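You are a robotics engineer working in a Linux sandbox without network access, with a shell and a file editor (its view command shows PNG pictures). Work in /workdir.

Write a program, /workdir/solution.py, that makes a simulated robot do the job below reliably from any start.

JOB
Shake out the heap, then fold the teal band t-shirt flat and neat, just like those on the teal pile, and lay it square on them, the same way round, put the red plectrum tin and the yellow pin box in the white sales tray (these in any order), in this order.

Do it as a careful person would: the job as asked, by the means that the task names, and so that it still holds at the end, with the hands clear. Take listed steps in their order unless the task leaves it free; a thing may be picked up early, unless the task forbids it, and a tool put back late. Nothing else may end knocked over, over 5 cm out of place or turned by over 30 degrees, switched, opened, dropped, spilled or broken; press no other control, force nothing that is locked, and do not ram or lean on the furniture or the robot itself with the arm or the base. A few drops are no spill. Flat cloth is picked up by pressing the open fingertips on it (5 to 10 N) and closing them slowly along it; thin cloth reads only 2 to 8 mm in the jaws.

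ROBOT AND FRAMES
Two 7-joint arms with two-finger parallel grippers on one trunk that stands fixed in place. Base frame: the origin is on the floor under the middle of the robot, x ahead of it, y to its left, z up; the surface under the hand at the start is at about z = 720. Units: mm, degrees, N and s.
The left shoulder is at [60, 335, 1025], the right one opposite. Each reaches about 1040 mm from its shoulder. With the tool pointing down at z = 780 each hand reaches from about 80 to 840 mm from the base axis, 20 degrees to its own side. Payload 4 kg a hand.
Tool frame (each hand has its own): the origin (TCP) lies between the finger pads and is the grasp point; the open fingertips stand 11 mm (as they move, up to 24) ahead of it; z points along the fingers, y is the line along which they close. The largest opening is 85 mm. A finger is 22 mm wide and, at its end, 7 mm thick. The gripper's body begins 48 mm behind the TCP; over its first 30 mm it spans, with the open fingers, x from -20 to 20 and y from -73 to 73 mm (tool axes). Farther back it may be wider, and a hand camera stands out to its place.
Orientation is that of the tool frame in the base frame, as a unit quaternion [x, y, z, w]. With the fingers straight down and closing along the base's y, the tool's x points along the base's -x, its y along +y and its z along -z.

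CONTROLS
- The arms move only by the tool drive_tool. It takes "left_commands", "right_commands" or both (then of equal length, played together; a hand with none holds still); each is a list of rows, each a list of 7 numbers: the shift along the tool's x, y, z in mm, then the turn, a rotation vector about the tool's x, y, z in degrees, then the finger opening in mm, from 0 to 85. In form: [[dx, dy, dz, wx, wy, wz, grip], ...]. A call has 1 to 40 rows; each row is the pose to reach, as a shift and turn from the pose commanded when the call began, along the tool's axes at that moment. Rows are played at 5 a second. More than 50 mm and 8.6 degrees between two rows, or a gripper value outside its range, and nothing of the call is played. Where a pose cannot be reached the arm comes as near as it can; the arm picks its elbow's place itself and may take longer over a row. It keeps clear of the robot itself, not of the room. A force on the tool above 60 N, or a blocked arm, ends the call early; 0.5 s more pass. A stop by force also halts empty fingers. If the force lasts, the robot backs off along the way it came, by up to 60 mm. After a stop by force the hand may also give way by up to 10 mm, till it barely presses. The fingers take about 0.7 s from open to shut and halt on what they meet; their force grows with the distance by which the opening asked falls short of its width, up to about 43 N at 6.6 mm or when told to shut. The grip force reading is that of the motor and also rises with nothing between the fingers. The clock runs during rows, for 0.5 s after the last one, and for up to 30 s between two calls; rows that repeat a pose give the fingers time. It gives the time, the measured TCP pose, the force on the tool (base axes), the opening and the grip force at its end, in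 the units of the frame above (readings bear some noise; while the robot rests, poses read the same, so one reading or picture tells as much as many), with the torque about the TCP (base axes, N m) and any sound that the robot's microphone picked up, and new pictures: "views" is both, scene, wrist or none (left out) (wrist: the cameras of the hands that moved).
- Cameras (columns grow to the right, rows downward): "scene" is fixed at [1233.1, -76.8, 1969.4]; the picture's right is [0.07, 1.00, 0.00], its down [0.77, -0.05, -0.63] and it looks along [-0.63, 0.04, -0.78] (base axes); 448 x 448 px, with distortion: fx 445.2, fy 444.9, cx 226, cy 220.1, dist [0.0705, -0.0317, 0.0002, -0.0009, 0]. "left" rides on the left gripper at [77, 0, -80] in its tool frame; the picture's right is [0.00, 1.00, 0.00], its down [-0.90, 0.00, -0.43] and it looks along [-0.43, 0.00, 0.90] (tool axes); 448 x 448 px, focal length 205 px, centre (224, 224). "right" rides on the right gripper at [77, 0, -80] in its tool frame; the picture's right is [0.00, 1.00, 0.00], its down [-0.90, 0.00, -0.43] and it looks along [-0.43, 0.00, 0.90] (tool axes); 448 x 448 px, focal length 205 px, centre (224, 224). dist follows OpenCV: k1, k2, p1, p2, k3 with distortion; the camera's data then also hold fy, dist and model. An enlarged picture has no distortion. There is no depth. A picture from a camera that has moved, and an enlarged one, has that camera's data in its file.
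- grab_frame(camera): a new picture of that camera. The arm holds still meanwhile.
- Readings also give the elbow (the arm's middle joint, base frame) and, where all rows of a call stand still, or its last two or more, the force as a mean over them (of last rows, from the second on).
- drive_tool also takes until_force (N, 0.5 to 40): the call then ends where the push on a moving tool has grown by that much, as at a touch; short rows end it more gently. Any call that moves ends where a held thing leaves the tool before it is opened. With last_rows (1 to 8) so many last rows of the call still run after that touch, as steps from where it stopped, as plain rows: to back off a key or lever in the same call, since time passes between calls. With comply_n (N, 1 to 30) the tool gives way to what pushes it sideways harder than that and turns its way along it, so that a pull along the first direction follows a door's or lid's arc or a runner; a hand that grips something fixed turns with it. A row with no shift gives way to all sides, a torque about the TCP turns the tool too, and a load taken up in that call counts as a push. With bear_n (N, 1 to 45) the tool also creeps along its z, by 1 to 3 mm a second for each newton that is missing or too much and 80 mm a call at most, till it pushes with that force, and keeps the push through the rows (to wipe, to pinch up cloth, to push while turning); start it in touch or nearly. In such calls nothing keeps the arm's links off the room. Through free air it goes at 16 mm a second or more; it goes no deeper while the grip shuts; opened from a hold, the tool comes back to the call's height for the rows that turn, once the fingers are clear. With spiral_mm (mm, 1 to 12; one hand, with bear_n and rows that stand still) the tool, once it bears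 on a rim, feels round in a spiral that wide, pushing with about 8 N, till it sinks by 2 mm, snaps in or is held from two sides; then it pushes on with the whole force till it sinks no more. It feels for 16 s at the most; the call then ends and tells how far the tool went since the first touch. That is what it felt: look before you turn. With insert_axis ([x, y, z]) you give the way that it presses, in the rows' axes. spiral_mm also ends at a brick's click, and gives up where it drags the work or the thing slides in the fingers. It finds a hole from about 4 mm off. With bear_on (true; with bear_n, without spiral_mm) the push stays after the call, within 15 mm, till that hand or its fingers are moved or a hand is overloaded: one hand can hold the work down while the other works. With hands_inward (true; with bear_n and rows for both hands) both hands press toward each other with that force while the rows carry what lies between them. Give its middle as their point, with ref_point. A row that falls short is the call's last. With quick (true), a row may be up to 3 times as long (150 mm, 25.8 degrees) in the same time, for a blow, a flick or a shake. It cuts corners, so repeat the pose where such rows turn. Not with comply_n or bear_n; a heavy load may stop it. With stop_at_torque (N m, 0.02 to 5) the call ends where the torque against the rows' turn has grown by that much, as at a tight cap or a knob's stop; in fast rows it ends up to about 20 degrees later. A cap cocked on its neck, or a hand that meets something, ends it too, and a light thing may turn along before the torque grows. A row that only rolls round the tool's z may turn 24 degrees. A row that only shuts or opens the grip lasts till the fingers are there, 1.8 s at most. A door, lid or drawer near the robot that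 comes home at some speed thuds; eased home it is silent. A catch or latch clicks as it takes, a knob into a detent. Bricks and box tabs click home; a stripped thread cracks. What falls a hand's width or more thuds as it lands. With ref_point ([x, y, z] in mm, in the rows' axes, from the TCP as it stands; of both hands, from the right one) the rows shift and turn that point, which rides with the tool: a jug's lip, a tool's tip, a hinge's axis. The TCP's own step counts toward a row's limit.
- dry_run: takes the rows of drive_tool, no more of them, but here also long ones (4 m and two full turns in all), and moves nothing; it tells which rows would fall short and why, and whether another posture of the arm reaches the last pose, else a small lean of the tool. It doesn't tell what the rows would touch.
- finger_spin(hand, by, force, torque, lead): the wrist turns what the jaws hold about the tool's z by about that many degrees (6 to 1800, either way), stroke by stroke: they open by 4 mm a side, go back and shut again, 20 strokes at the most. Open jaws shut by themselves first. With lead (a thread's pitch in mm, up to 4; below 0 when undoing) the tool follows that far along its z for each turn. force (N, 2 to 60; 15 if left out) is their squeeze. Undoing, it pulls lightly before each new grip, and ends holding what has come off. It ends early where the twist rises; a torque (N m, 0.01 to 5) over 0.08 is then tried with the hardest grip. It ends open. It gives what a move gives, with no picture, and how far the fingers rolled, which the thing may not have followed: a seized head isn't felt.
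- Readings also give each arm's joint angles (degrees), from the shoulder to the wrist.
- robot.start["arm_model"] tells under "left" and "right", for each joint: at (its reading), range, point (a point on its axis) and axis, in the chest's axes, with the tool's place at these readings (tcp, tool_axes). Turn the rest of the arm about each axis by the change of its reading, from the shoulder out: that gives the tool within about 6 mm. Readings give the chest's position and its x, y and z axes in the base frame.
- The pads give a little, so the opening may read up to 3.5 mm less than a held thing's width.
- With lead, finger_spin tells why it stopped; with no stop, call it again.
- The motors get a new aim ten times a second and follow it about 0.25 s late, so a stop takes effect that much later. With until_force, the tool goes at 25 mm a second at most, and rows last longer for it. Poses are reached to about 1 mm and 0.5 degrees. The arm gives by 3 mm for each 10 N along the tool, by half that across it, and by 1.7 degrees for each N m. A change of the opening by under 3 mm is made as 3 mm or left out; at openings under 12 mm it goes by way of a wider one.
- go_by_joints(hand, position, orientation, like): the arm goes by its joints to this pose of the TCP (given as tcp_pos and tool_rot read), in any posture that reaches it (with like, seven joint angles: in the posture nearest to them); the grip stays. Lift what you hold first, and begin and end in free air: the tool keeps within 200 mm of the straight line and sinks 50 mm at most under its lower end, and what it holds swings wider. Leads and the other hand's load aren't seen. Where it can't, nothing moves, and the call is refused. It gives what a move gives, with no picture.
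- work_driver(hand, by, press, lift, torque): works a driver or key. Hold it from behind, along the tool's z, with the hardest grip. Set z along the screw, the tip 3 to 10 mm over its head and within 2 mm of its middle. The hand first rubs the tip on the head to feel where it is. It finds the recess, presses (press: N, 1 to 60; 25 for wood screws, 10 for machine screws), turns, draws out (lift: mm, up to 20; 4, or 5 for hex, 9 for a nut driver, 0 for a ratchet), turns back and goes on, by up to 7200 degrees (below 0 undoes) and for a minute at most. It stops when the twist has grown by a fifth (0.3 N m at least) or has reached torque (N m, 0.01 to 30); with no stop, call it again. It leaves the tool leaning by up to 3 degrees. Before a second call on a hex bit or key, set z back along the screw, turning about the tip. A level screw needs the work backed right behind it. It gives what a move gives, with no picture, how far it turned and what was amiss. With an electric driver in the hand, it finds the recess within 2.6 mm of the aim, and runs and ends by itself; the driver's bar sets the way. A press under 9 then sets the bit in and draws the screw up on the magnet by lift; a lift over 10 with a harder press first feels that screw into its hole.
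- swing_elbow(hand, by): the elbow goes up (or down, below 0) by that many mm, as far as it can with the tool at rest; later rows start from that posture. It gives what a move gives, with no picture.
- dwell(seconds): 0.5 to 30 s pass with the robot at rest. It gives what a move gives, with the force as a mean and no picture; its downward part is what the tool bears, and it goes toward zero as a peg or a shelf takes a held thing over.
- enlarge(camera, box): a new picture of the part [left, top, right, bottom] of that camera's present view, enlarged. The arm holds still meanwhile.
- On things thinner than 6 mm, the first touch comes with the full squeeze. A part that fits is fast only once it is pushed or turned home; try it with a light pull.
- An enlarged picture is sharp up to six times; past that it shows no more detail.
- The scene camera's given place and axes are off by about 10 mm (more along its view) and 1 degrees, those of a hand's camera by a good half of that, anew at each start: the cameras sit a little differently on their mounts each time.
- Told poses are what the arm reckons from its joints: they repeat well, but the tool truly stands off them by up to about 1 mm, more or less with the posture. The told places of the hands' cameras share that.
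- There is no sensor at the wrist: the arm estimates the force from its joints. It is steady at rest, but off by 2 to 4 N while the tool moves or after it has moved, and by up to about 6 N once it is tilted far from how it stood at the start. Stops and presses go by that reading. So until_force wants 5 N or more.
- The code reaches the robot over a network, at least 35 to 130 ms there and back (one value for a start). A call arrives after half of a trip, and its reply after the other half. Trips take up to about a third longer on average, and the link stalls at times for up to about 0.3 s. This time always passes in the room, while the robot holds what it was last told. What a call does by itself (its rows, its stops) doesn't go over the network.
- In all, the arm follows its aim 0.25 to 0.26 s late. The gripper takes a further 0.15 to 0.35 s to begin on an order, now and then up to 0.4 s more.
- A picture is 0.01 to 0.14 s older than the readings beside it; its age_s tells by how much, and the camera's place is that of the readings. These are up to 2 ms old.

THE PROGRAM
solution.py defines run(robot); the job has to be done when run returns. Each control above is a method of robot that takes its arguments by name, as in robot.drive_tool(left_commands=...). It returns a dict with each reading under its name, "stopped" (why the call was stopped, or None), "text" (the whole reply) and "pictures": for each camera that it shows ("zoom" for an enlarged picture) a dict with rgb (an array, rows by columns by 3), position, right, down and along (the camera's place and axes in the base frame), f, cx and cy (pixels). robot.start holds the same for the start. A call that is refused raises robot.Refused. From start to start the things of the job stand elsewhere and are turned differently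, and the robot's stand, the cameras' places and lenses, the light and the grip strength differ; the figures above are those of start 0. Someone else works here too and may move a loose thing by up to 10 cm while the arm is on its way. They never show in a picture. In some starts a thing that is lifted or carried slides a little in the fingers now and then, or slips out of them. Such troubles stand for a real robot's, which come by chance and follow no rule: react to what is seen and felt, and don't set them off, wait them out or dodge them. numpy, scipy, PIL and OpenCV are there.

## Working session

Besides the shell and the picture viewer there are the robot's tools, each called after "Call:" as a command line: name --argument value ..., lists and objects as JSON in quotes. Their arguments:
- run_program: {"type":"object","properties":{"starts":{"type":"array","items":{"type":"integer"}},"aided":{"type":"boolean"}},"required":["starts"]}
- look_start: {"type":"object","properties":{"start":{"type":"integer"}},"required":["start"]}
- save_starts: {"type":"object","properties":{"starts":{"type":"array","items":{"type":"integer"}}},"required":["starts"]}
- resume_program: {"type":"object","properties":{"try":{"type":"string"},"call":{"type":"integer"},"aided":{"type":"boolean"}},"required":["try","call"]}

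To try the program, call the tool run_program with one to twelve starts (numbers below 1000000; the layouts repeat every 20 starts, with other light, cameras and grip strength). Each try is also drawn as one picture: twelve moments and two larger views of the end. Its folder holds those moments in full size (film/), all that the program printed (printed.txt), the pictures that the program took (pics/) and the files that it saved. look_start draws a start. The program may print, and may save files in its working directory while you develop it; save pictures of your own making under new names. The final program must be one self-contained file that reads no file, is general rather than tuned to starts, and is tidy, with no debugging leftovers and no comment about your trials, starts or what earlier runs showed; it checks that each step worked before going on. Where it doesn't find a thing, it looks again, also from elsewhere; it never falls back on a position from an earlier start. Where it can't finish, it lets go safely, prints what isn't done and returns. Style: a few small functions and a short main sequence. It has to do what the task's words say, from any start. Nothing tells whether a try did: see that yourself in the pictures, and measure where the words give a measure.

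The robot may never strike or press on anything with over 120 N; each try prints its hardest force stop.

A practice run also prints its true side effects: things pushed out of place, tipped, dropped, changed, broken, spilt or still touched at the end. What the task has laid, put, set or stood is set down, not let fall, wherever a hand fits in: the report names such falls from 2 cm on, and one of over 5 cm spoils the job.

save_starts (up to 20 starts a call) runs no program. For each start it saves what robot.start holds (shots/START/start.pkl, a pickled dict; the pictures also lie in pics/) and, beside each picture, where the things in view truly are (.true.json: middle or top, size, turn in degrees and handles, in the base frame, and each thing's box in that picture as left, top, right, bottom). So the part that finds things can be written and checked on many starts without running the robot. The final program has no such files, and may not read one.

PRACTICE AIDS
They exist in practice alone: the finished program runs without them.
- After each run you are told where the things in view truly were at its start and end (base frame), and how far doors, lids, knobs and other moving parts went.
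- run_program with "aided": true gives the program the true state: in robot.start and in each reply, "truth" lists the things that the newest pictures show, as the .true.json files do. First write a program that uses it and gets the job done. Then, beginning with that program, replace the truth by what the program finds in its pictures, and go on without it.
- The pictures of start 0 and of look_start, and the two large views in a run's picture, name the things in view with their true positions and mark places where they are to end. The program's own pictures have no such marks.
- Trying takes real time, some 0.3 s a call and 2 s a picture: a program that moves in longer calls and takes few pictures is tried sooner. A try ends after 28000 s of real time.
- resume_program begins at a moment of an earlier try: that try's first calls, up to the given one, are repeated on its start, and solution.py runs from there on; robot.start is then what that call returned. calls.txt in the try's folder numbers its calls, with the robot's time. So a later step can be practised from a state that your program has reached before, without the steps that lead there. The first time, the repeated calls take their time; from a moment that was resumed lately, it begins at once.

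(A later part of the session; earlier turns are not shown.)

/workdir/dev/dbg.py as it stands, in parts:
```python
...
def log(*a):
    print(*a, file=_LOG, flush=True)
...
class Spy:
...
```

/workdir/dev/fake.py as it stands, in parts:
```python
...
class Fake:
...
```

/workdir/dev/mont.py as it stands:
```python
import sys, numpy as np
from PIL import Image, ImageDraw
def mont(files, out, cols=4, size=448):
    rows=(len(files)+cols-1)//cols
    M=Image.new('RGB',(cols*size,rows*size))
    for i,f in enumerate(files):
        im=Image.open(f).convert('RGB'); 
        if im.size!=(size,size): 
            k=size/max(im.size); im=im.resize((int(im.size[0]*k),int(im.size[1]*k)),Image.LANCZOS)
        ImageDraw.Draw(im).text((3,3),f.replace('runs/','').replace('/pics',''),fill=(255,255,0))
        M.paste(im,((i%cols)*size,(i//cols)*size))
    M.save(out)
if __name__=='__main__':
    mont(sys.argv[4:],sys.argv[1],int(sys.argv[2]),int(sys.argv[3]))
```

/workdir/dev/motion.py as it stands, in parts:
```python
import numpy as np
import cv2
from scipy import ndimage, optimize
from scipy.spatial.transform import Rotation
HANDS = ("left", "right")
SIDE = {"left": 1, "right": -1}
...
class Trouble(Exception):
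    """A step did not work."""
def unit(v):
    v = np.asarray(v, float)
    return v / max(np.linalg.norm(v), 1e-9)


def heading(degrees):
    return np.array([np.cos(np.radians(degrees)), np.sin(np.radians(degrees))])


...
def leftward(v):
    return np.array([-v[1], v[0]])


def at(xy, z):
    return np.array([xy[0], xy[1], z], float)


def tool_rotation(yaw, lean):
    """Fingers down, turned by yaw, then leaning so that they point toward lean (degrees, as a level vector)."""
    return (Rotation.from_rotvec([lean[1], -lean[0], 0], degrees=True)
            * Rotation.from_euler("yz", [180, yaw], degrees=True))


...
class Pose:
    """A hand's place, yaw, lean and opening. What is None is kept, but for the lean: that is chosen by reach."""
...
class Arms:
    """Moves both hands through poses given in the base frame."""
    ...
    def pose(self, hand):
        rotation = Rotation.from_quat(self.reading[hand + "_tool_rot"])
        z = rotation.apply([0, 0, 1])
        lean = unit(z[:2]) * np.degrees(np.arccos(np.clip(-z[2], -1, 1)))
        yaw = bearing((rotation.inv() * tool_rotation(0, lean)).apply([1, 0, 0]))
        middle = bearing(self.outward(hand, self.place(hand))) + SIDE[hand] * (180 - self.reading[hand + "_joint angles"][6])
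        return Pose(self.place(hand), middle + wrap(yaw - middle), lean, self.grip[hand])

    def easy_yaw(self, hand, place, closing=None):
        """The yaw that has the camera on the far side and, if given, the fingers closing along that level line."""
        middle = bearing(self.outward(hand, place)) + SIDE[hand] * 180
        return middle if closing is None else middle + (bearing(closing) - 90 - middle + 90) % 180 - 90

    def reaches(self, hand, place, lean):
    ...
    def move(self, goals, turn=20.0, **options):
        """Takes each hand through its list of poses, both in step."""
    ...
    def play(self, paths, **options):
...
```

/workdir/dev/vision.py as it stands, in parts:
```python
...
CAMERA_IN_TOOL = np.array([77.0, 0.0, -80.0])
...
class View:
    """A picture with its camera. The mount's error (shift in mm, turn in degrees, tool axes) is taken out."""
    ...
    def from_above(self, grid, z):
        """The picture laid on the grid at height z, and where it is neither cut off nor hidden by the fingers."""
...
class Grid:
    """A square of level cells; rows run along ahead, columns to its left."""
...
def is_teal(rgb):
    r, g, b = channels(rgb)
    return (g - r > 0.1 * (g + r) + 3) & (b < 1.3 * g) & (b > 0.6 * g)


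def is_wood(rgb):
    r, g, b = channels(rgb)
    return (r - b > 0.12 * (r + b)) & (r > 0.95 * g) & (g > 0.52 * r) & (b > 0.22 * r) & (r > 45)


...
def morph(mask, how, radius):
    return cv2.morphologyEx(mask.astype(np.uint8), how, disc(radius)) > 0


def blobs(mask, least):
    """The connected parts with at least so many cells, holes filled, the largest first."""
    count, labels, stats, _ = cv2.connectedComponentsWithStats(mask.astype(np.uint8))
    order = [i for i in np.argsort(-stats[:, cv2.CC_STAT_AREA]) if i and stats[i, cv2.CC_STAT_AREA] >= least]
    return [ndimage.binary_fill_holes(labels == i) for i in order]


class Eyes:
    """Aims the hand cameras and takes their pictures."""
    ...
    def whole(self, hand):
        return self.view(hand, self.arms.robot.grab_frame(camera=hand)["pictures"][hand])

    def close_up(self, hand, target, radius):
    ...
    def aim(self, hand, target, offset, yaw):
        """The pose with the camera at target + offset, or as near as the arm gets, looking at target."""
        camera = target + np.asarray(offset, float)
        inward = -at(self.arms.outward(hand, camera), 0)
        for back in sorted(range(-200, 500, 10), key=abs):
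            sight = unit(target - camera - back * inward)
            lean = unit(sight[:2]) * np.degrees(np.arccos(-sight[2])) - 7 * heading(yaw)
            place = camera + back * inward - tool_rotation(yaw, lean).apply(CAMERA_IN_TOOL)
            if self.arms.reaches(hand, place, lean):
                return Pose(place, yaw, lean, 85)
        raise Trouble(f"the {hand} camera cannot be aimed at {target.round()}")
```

View /workdir/v/a.png

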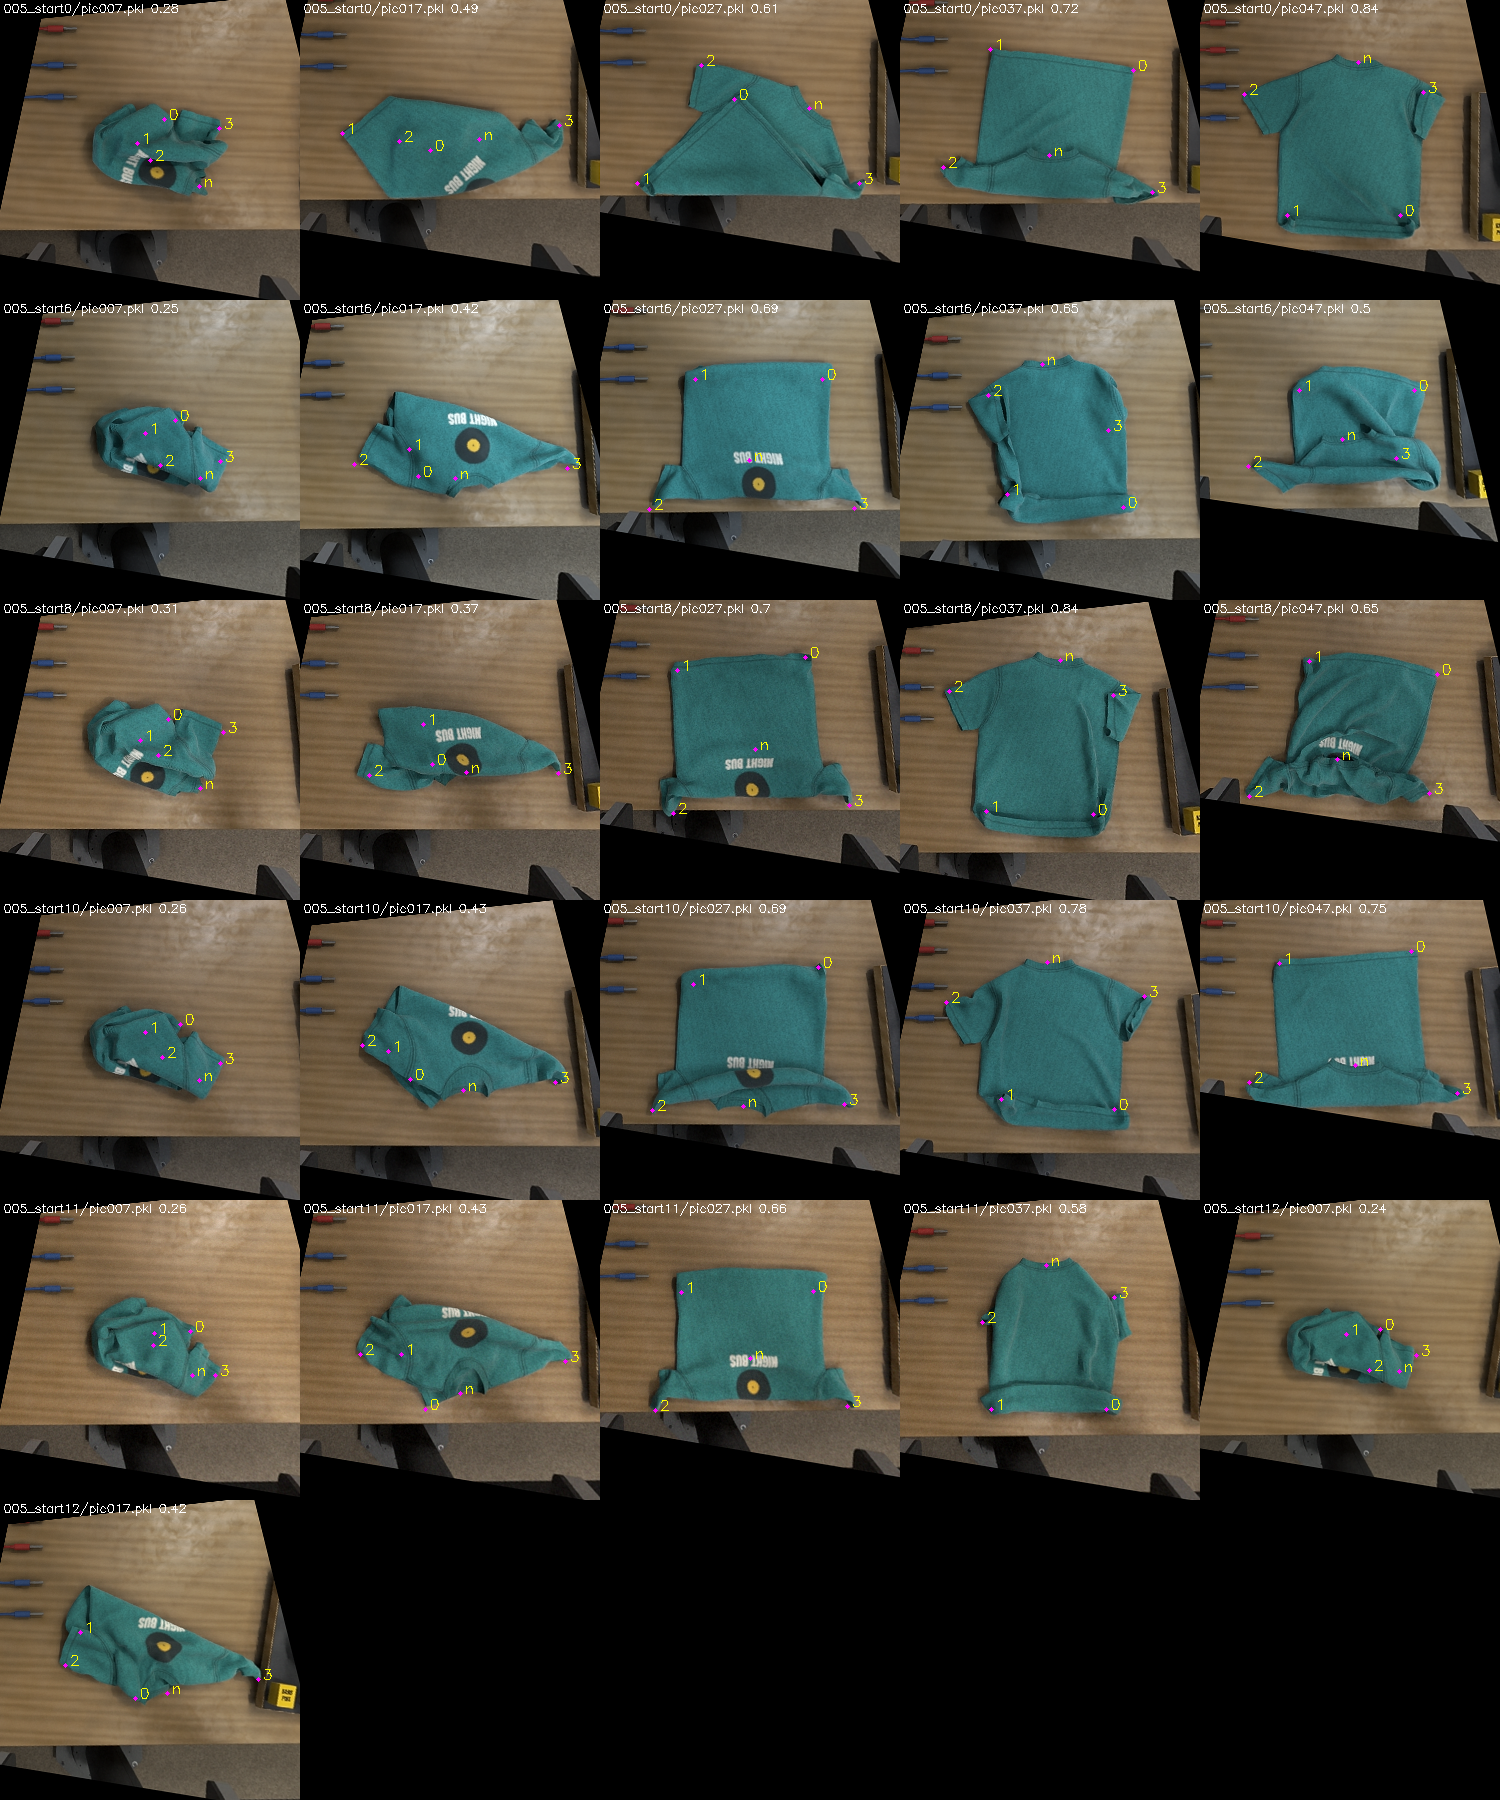

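View /workdir/start0/pics/000_scene.png

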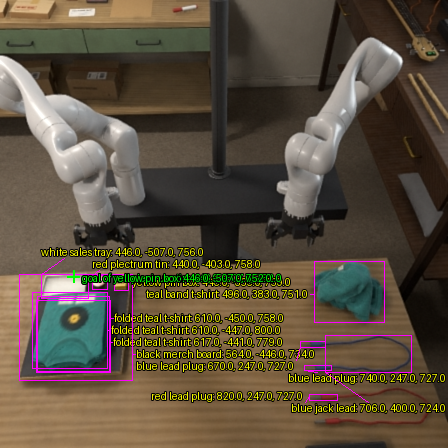

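```bash
cd /workdir; cat > dev/survey1.py <<'EOF'


def teal_things(views, table):
    """Rough places of the heap (teal with bare table round it) and the pile (teal with a board round it)."""
    grid, found = Grid((300, 0), 1200, cell=6), {"heap": [], "pile": []}
    for view in views:
        rgb, shown = view.from_above(grid, table + 55)
        wood = is_wood(rgb)
        for blob in blobs(morph(is_teal(rgb) & shown, cv2.MORPH_CLOSE, 1), 9000 / 36):
            ring = morph(blob, cv2.MORPH_DILATE, 6) & ~morph(blob, cv2.MORPH_DILATE, 1) & shown
            around = morph(blob, cv2.MORPH_DILATE, 25) & ~blob & shown
            r, g, b = rgb[blob].T.astype(float)
            printed = np.mean((np.maximum(r, g) < 0.6 * np.median(g)) & (g < 1.3 * r + 5))
            print(blob.sum()*36, grid.points[blob].mean(axis=0).round(), round(wood[around].mean(),2), round(wood[ring].mean(),2), round(printed,3), round(1-is_teal(rgb)[blob].mean(),3))
    return {}
EOF
cat > dev/t2.py <<'EOF'
import pickle, json, glob
exec(open('dev/motion.py').read()+open('dev/vision.py').read()+open('dev/survey1.py').read())
for i in range(20):
    s=pickle.load(open(f'shots/{i}/start.pkl','rb'))
    th=[t for c in ['scene','left','right'] for t in json.load(open(f'shots/{i}/pics/000_{c}.true.json'))['things']]
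    tr={'heap':[t['centre'] for t in th if t['name']=='teal band t-shirt'][:1],'pile':[t['centre'] for t in th if t['name']=='folded teal t-shirt'][:1]}
    V=[View(s['pictures'][h],h,Rotation.from_quat(s[h+'_tool_rot'])) for h in HANDS]+[View(s['pictures']['scene'])]
    print(i,tr)
    for n,v in zip('lrs',V): print(n,end=' '); teal_things([v],720)
    print()
EOF
python3 dev/t2.py | tr -s ' ' | grep -v '^$'; python3 dev/mont.py v/b.png 5 300 $(for i in $(seq 0 19); do echo shots/$i/pics/000_scene.png; done)
```

```text
0 {'heap': [[496.0, 383.0, 751.0]], 'pile': [[610.0, -447.0, 800.0]]}
l 22140 [487. 362.] 0.74 1.0 0.015 0.031
r 28512 [ 583. -435.] 0.78 0.36 0.03 0.11
s 42984 [ 644. -476.] 0.81 0.33 0.082 0.071
28080 [563. 352.] 0.84 0.99 0.005 0.003
1 {'heap': [[663.0, 411.0, 751.0]], 'pile': [[804.0, -458.0, 800.0]]}
l r 15588 [ 785. -394.] 0.7 0.21 0.055 0.0
s 60120 [ 822. -473.] 0.71 0.49 0.022 0.094
27432 [675. 435.] 0.77 0.97 0.008 0.001
14832 [ 628. -1144.] 0.08 0.0 0.0 0.177
2 {'heap': [[577.0, 356.0, 751.0]], 'pile': [[751.0, -479.0, 800.0]]}
l 23904 [567. 341.] 0.67 1.0 0.018 0.036
r s 50040 [ 768. -482.] 0.76 0.41 0.068 0.104
26964 [601. 375.] 0.65 0.9 0.004 0.0
3 {'heap': [[465.0, 482.0, 751.0]], 'pile': [[651.0, -377.0, 800.0]]}
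l 23796 [464. 459.] 0.81 0.78 0.011 0.005
r 9756 [ 548. -374.] 0.74 0.28 0.004 0.0
s 48780 [ 629. -405.] 0.73 0.32 0.015 0.139
27612 [493. 500.] 0.86 0.88 0.01 0.001
4 {'heap': [[520.0, 545.0, 751.0]], 'pile': [[668.0, -359.0, 800.0]]}
l 23688 [520. 537.] 0.76 0.91 0.006 0.021
r 25704 [ 613. -338.] 0.79 0.33 0.038 0.108
s 48528 [ 688. -342.] 0.8 0.44 0.059 0.127
26172 [545. 559.] 0.85 0.98 0.006 0.003
5 {'heap': [[669.0, 402.0, 751.0]], 'pile': []}
l r 21384 [ 852. -445.] 0.79 0.26 0.037 0.002
s 45360 [ 843. -493.] 0.84 0.39 0.087 0.138
31896 [699. 418.] 0.6 0.68 0.005 0.001
6 {'heap': [[494.0, 366.0, 751.0]], 'pile': [[618.0, -454.0, 800.0]]}
l 23652 [484. 352.] 0.7 0.98 0.008 0.017
r 23724 [ 557. -440.] 0.7 0.3 0.042 0.099
s 48780 [ 620. -459.] 0.65 0.25 0.083 0.114
36144 [525. 367.] 0.63 0.92 0.004 0.001
7 {'heap': [[388.0, 468.0, 751.0]], 'pile': [[546.0, -391.0, 800.0]]}
l 22320 [403. 441.] 0.93 0.94 0.01 0.003
r 39780 [ 520. -391.] 0.76 0.4 0.091 0.137
s 38232 [ 503. -402.] 0.69 0.2 0.016 0.1
31680 [382. 468.] 0.87 0.95 0.005 0.001
8 {'heap': [[501.0, 359.0, 751.0]], 'pile': [[639.0, -446.0, 800.0]]}
l 18612 [494. 313.] 0.84 0.98 0.019 0.002
r 32508 [ 625. -430.] 0.78 0.4 0.042 0.092
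s 49356 [ 633. -439.] 0.82 0.54 0.068 0.126
35784 [508. 341.] 0.6 0.71 0.028 0.004
9 {'heap': [[371.0, 114.0, 751.0]], 'pile': [[553.0, -714.0, 800.0]]}
l 24948 [366. 102.] 0.78 0.9 0.003 0.001
r 23796 [ 502. -711.] 0.78 0.31 0.036 0.138
s 43956 [ 544. -725.] 0.8 0.38 0.084 0.133
30780 [397. 66.] 0.73 0.92 0.001 0.001
10 {'heap': [[514.0, 404.0, 751.0]], 'pile': [[622.0, -413.0, 800.0]]}
l 23292 [508. 387.] 0.73 0.98 0.009 0.006
r 19404 [ 570. -401.] 0.7 0.28 0.037 0.115
s 50796 [ 622. -411.] 0.72 0.41 0.068 0.093
30960 [537. 425.] 0.64 0.98 0.006 0.001
11 {'heap': [[443.0, 443.0, 751.0]], 'pile': [[569.0, -409.0, 800.0]]}
l 18864 [443. 404.] 0.94 0.98 0.008 0.004
r 43992 [ 559. -421.] 0.75 0.43 0.101 0.161
s 50292 [ 542. -431.] 0.77 0.41 0.064 0.07
36612 [432. 456.] 0.73 0.95 0.006 0.002
12 {'heap': [[460.0, 429.0, 751.0]], 'pile': [[591.0, -389.0, 800.0]]}
l 21744 [448. 399.] 0.68 1.0 0.018 0.028
r 29664 [ 551. -381.] 0.77 0.38 0.055 0.103
s 44352 [ 577. -369.] 0.77 0.24 0.094 0.145
33048 [449. 449.] 0.68 0.96 0.003 0.002
13 {'heap': [[682.0, 372.0, 751.0]], 'pile': [[828.0, -434.0, 800.0]]}
l r 17748 [ 798. -386.] 0.75 0.16 0.016 0.006
s 47880 [ 811. -422.] 0.78 0.53 0.081 0.142
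38124 [677. 367.] 0.48 0.68 0.011 0.003
14 {'heap': [[471.0, 546.0, 751.0]], 'pile': [[644.0, -295.0, 800.0]]}
l 21960 [471. 531.] 0.82 0.91 0.007 0.018
r 17676 [ 570. -284.] 0.76 0.27 0.031 0.147
s 43488 [ 657. -298.] 0.83 0.37 0.086 0.127
29124 [506. 520.] 0.7 0.89 0.001 0.0
15 {'heap': [[452.0, 539.0, 751.0]], 'pile': [[570.0, -325.0, 800.0]]}
l 16308 [454. 496.] 0.91 1.0 0.015 0.004
r 35388 [ 539. -337.] 0.72 0.18 0.123 0.188
s 47880 [ 559. -330.] 0.76 0.5 0.08 0.114
33660 [473. 481.] 0.35 0.42 0.002 0.002
16 {'heap': [[641.0, -167.0, 751.0]], 'pile': [[146.0, -918.0, 800.0]]}
l r 38592 [ 130. -909.] 0.81 0.37 0.103 0.149
s 47916 [ 117. -941.] 0.77 0.42 0.071 0.12
26784 [ 564. -188.] 0.64 0.78 0.02 0.043
17 {'heap': [[387.0, 485.0, 751.0]], 'pile': [[546.0, -418.0, 800.0]]}
l 25560 [380. 474.] 0.85 0.97 0.011 0.004
r 38232 [ 521. -428.] 0.7 0.08 0.118 0.208
s 42084 [403. 493.] 0.44 0.54 0.003 0.003
45324 [ 543. -413.] 0.78 0.31 0.086 0.076
18 {'heap': [[327.0, 638.0, 751.0]], 'pile': [[473.0, -248.0, 800.0]]}
l 23796 [329. 626.] 0.88 1.0 0.002 0.009
r 29808 [ 421. -254.] 0.58 0.03 0.126 0.138
s 41004 [ 470. -256.] 0.73 0.26 0.1 0.136
29880 [338. 581.] 0.7 0.85 0.001 0.001
19 {'heap': [[623.0, 314.0, 751.0]], 'pile': []}
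l 21888 [607. 296.] 0.85 0.97 0.021 0.012
r s 44244 [ 772. -524.] 0.79 0.3 0.085 0.121
32220 [631. 320.] 0.61 0.79 0.002 0.002
```

View /workdir/v/b.png

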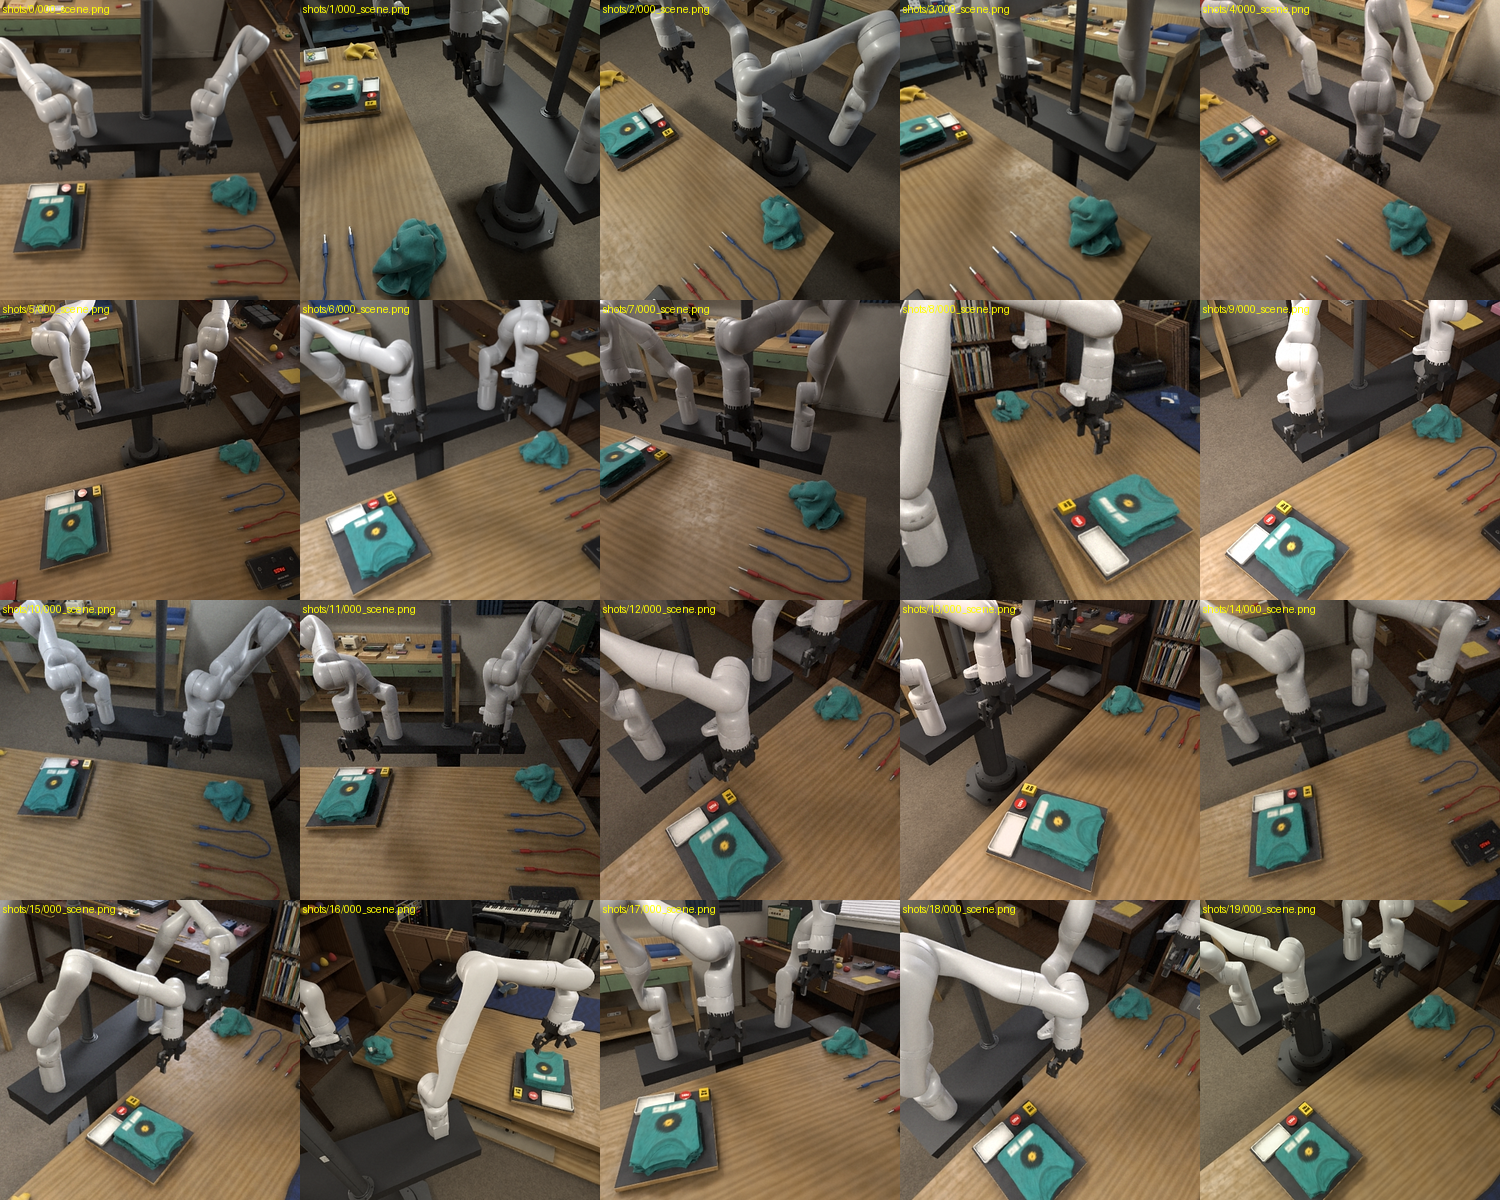

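```bash
cd /workdir; cat > dev/survey1.py <<'EOF'


def teal_things(views, table):
    """Rough places of the heap (teal with bare table round it) and the pile (teal with a board round it)."""
    grid, found = Grid((300, 0), 1200, cell=6), []
    for view in views:
        rgb, shown = view.from_above(grid, table + 55)
        wood = is_wood(rgb)
        for blob in blobs(morph(is_teal(rgb) & shown, cv2.MORPH_CLOSE, 1), 9000 / 36):
            ring = morph(blob, cv2.MORPH_DILATE, 6) & ~morph(blob, cv2.MORPH_DILATE, 1) & shown
            around = morph(blob, cv2.MORPH_DILATE, 25) & ~blob & shown
            if wood[around].mean() > 0.3:
                found.append((wood[ring].mean(), grid.points[blob].mean(axis=0)))
    bare, heap = max(found, key=lambda f: f[0], default=(0, None))
    piles = [place for share, place in found if share < 0.6 and np.linalg.norm(place - heap) > 300]
    return (heap, np.median(piles, axis=0)) if bare > 0.6 and piles else None
EOF
cat > dev/e5.py <<'EOF'
def run(robot):
    robot = Spy(robot); A = Arms(robot); E = Eyes(A); T = 720.
    P = robot.start["pictures"]
    heap, pile = teal_things([E.view(h, P[h]) for h in HANDS] + [View(P["scene"])], T)
    log(heap, pile)
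    tg = {"left": at(heap, T), "right": at(pile, T + 60)}
    for k, turn in enumerate((-90, 0, 90)):
        g = {}
        for h in HANDS:
            yaw = A.easy_yaw(h, tg[h]) + SIDE[h] * turn
            g[h] = [E.aim(h, tg[h], at(-60 * heading(yaw), 400), yaw)]
            log(h, g[h][0].place, g[h][0].yaw, g[h][0].lean)
        A.move(g)
        for h in HANDS: E.whole(h); E.close_up(h, tg[h], 230)
    v = unit(heap - pile); u = -leftward(v); mid = at((heap + pile) / 2 + 60 * u, T)
    A.move({h: [E.aim(h, mid, at(SIDE[h] * 170 * v + 40 * u, 520), A.easy_yaw(h, mid, v))] for h in HANDS})
    for h in HANDS: E.whole(h); E.close_up(h, mid, 330)
    h = "right"; q = mid[:2] - 60 * u - 60 * v
    A.move({h: [Pose(at(q, 775), grip=0)], "left": [Pose(at(heap, 1100))]})
    p = A.pose(h)
    A.play({h: [Pose(p.place - [0, 0, 5 * i], p.yaw, p.lean, 0) for i in range(1, 10)]}, until_force=7)
    robot.dwell(seconds=0.5)
    for o in (0, 20, 30, 45, 60):
        A.move({h: [Pose(at(q, 756), grip=o)] + [Pose()] * 3}); p = A.pose(h)
        A.play({h: [Pose(p.place - [0, 0, 2 * i], p.yaw, p.lean, o) for i in range(1, 12)]}, until_force=7)
        robot.dwell(seconds=0.5)
    A.move({h: [Pose(at(q, 900))]})
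EOF
cat dev/motion.py dev/dbg.py dev/vision.py dev/survey1.py dev/e5.py > solution.py
cat >> dev/fake.py <<'EOF'
    def dwell(s, seconds): return dict(s.st, pictures={})
EOF
cd tmp; cat > t.py <<'EOF'
import sys; sys.path.insert(0,'/workdir/dev'); sys.path.insert(0,'/workdir')
import fake, solution
for n in range(20):
    try: solution.run(fake.Fake(n)); print(n,'ok')
    except Exception as e: print(n, repr(e))
EOF
python3 t.py
```

```text
0 ok
1 ok
2 ok
3 ok
4 ok
5 ok
6 ok
7 ok
8 ok
9 ok
10 ok
11 ok
12 ok
13 ok
14 ok
15 ok
16 Trouble('the right camera cannot be aimed at [ 395. -588.  720.]')
17 ok
18 Trouble('the left camera cannot be aimed at [447. 194. 720.]')
19 ok
```

```bash
cd /workdir; python3 - <<'EOF'
s=open('dev/vision.py').read()
old=s[s.index("        for back in sorted(range(-200, 500, 10), key=abs):"):s.index("        raise Trouble(f\"the {hand} camera cannot")]
new='''        for back, up in sorted(product(range(-100, 500, 20), range(-100, 201, 20)), key=lambda s: np.hypot(*s)):
            spot = camera + back * inward + [0, 0, up]
            sight = unit(target - spot)
            lean = unit(sight[:2]) * np.degrees(np.arccos(-sight[2])) - 7 * heading(yaw)
            place = spot - tool_rotation(yaw, lean).apply(CAMERA_IN_TOOL)
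            if self.arms.reaches(hand, place, lean):
                return Pose(place, yaw, lean, 85)
'''
open('dev/vision.py','w').write(s.replace(old,new))
s=open('dev/motion.py').read()
open('dev/motion.py','w').write(s.replace("import numpy as np\nimport cv2\n","from itertools import product\n\nimport cv2\nimport numpy as np\n"))
EOF
cat dev/motion.py dev/dbg.py dev/vision.py dev/survey1.py dev/e5.py > solution.py; cd tmp; python3 t.py | grep -v ok
```

```text
(no output)
```

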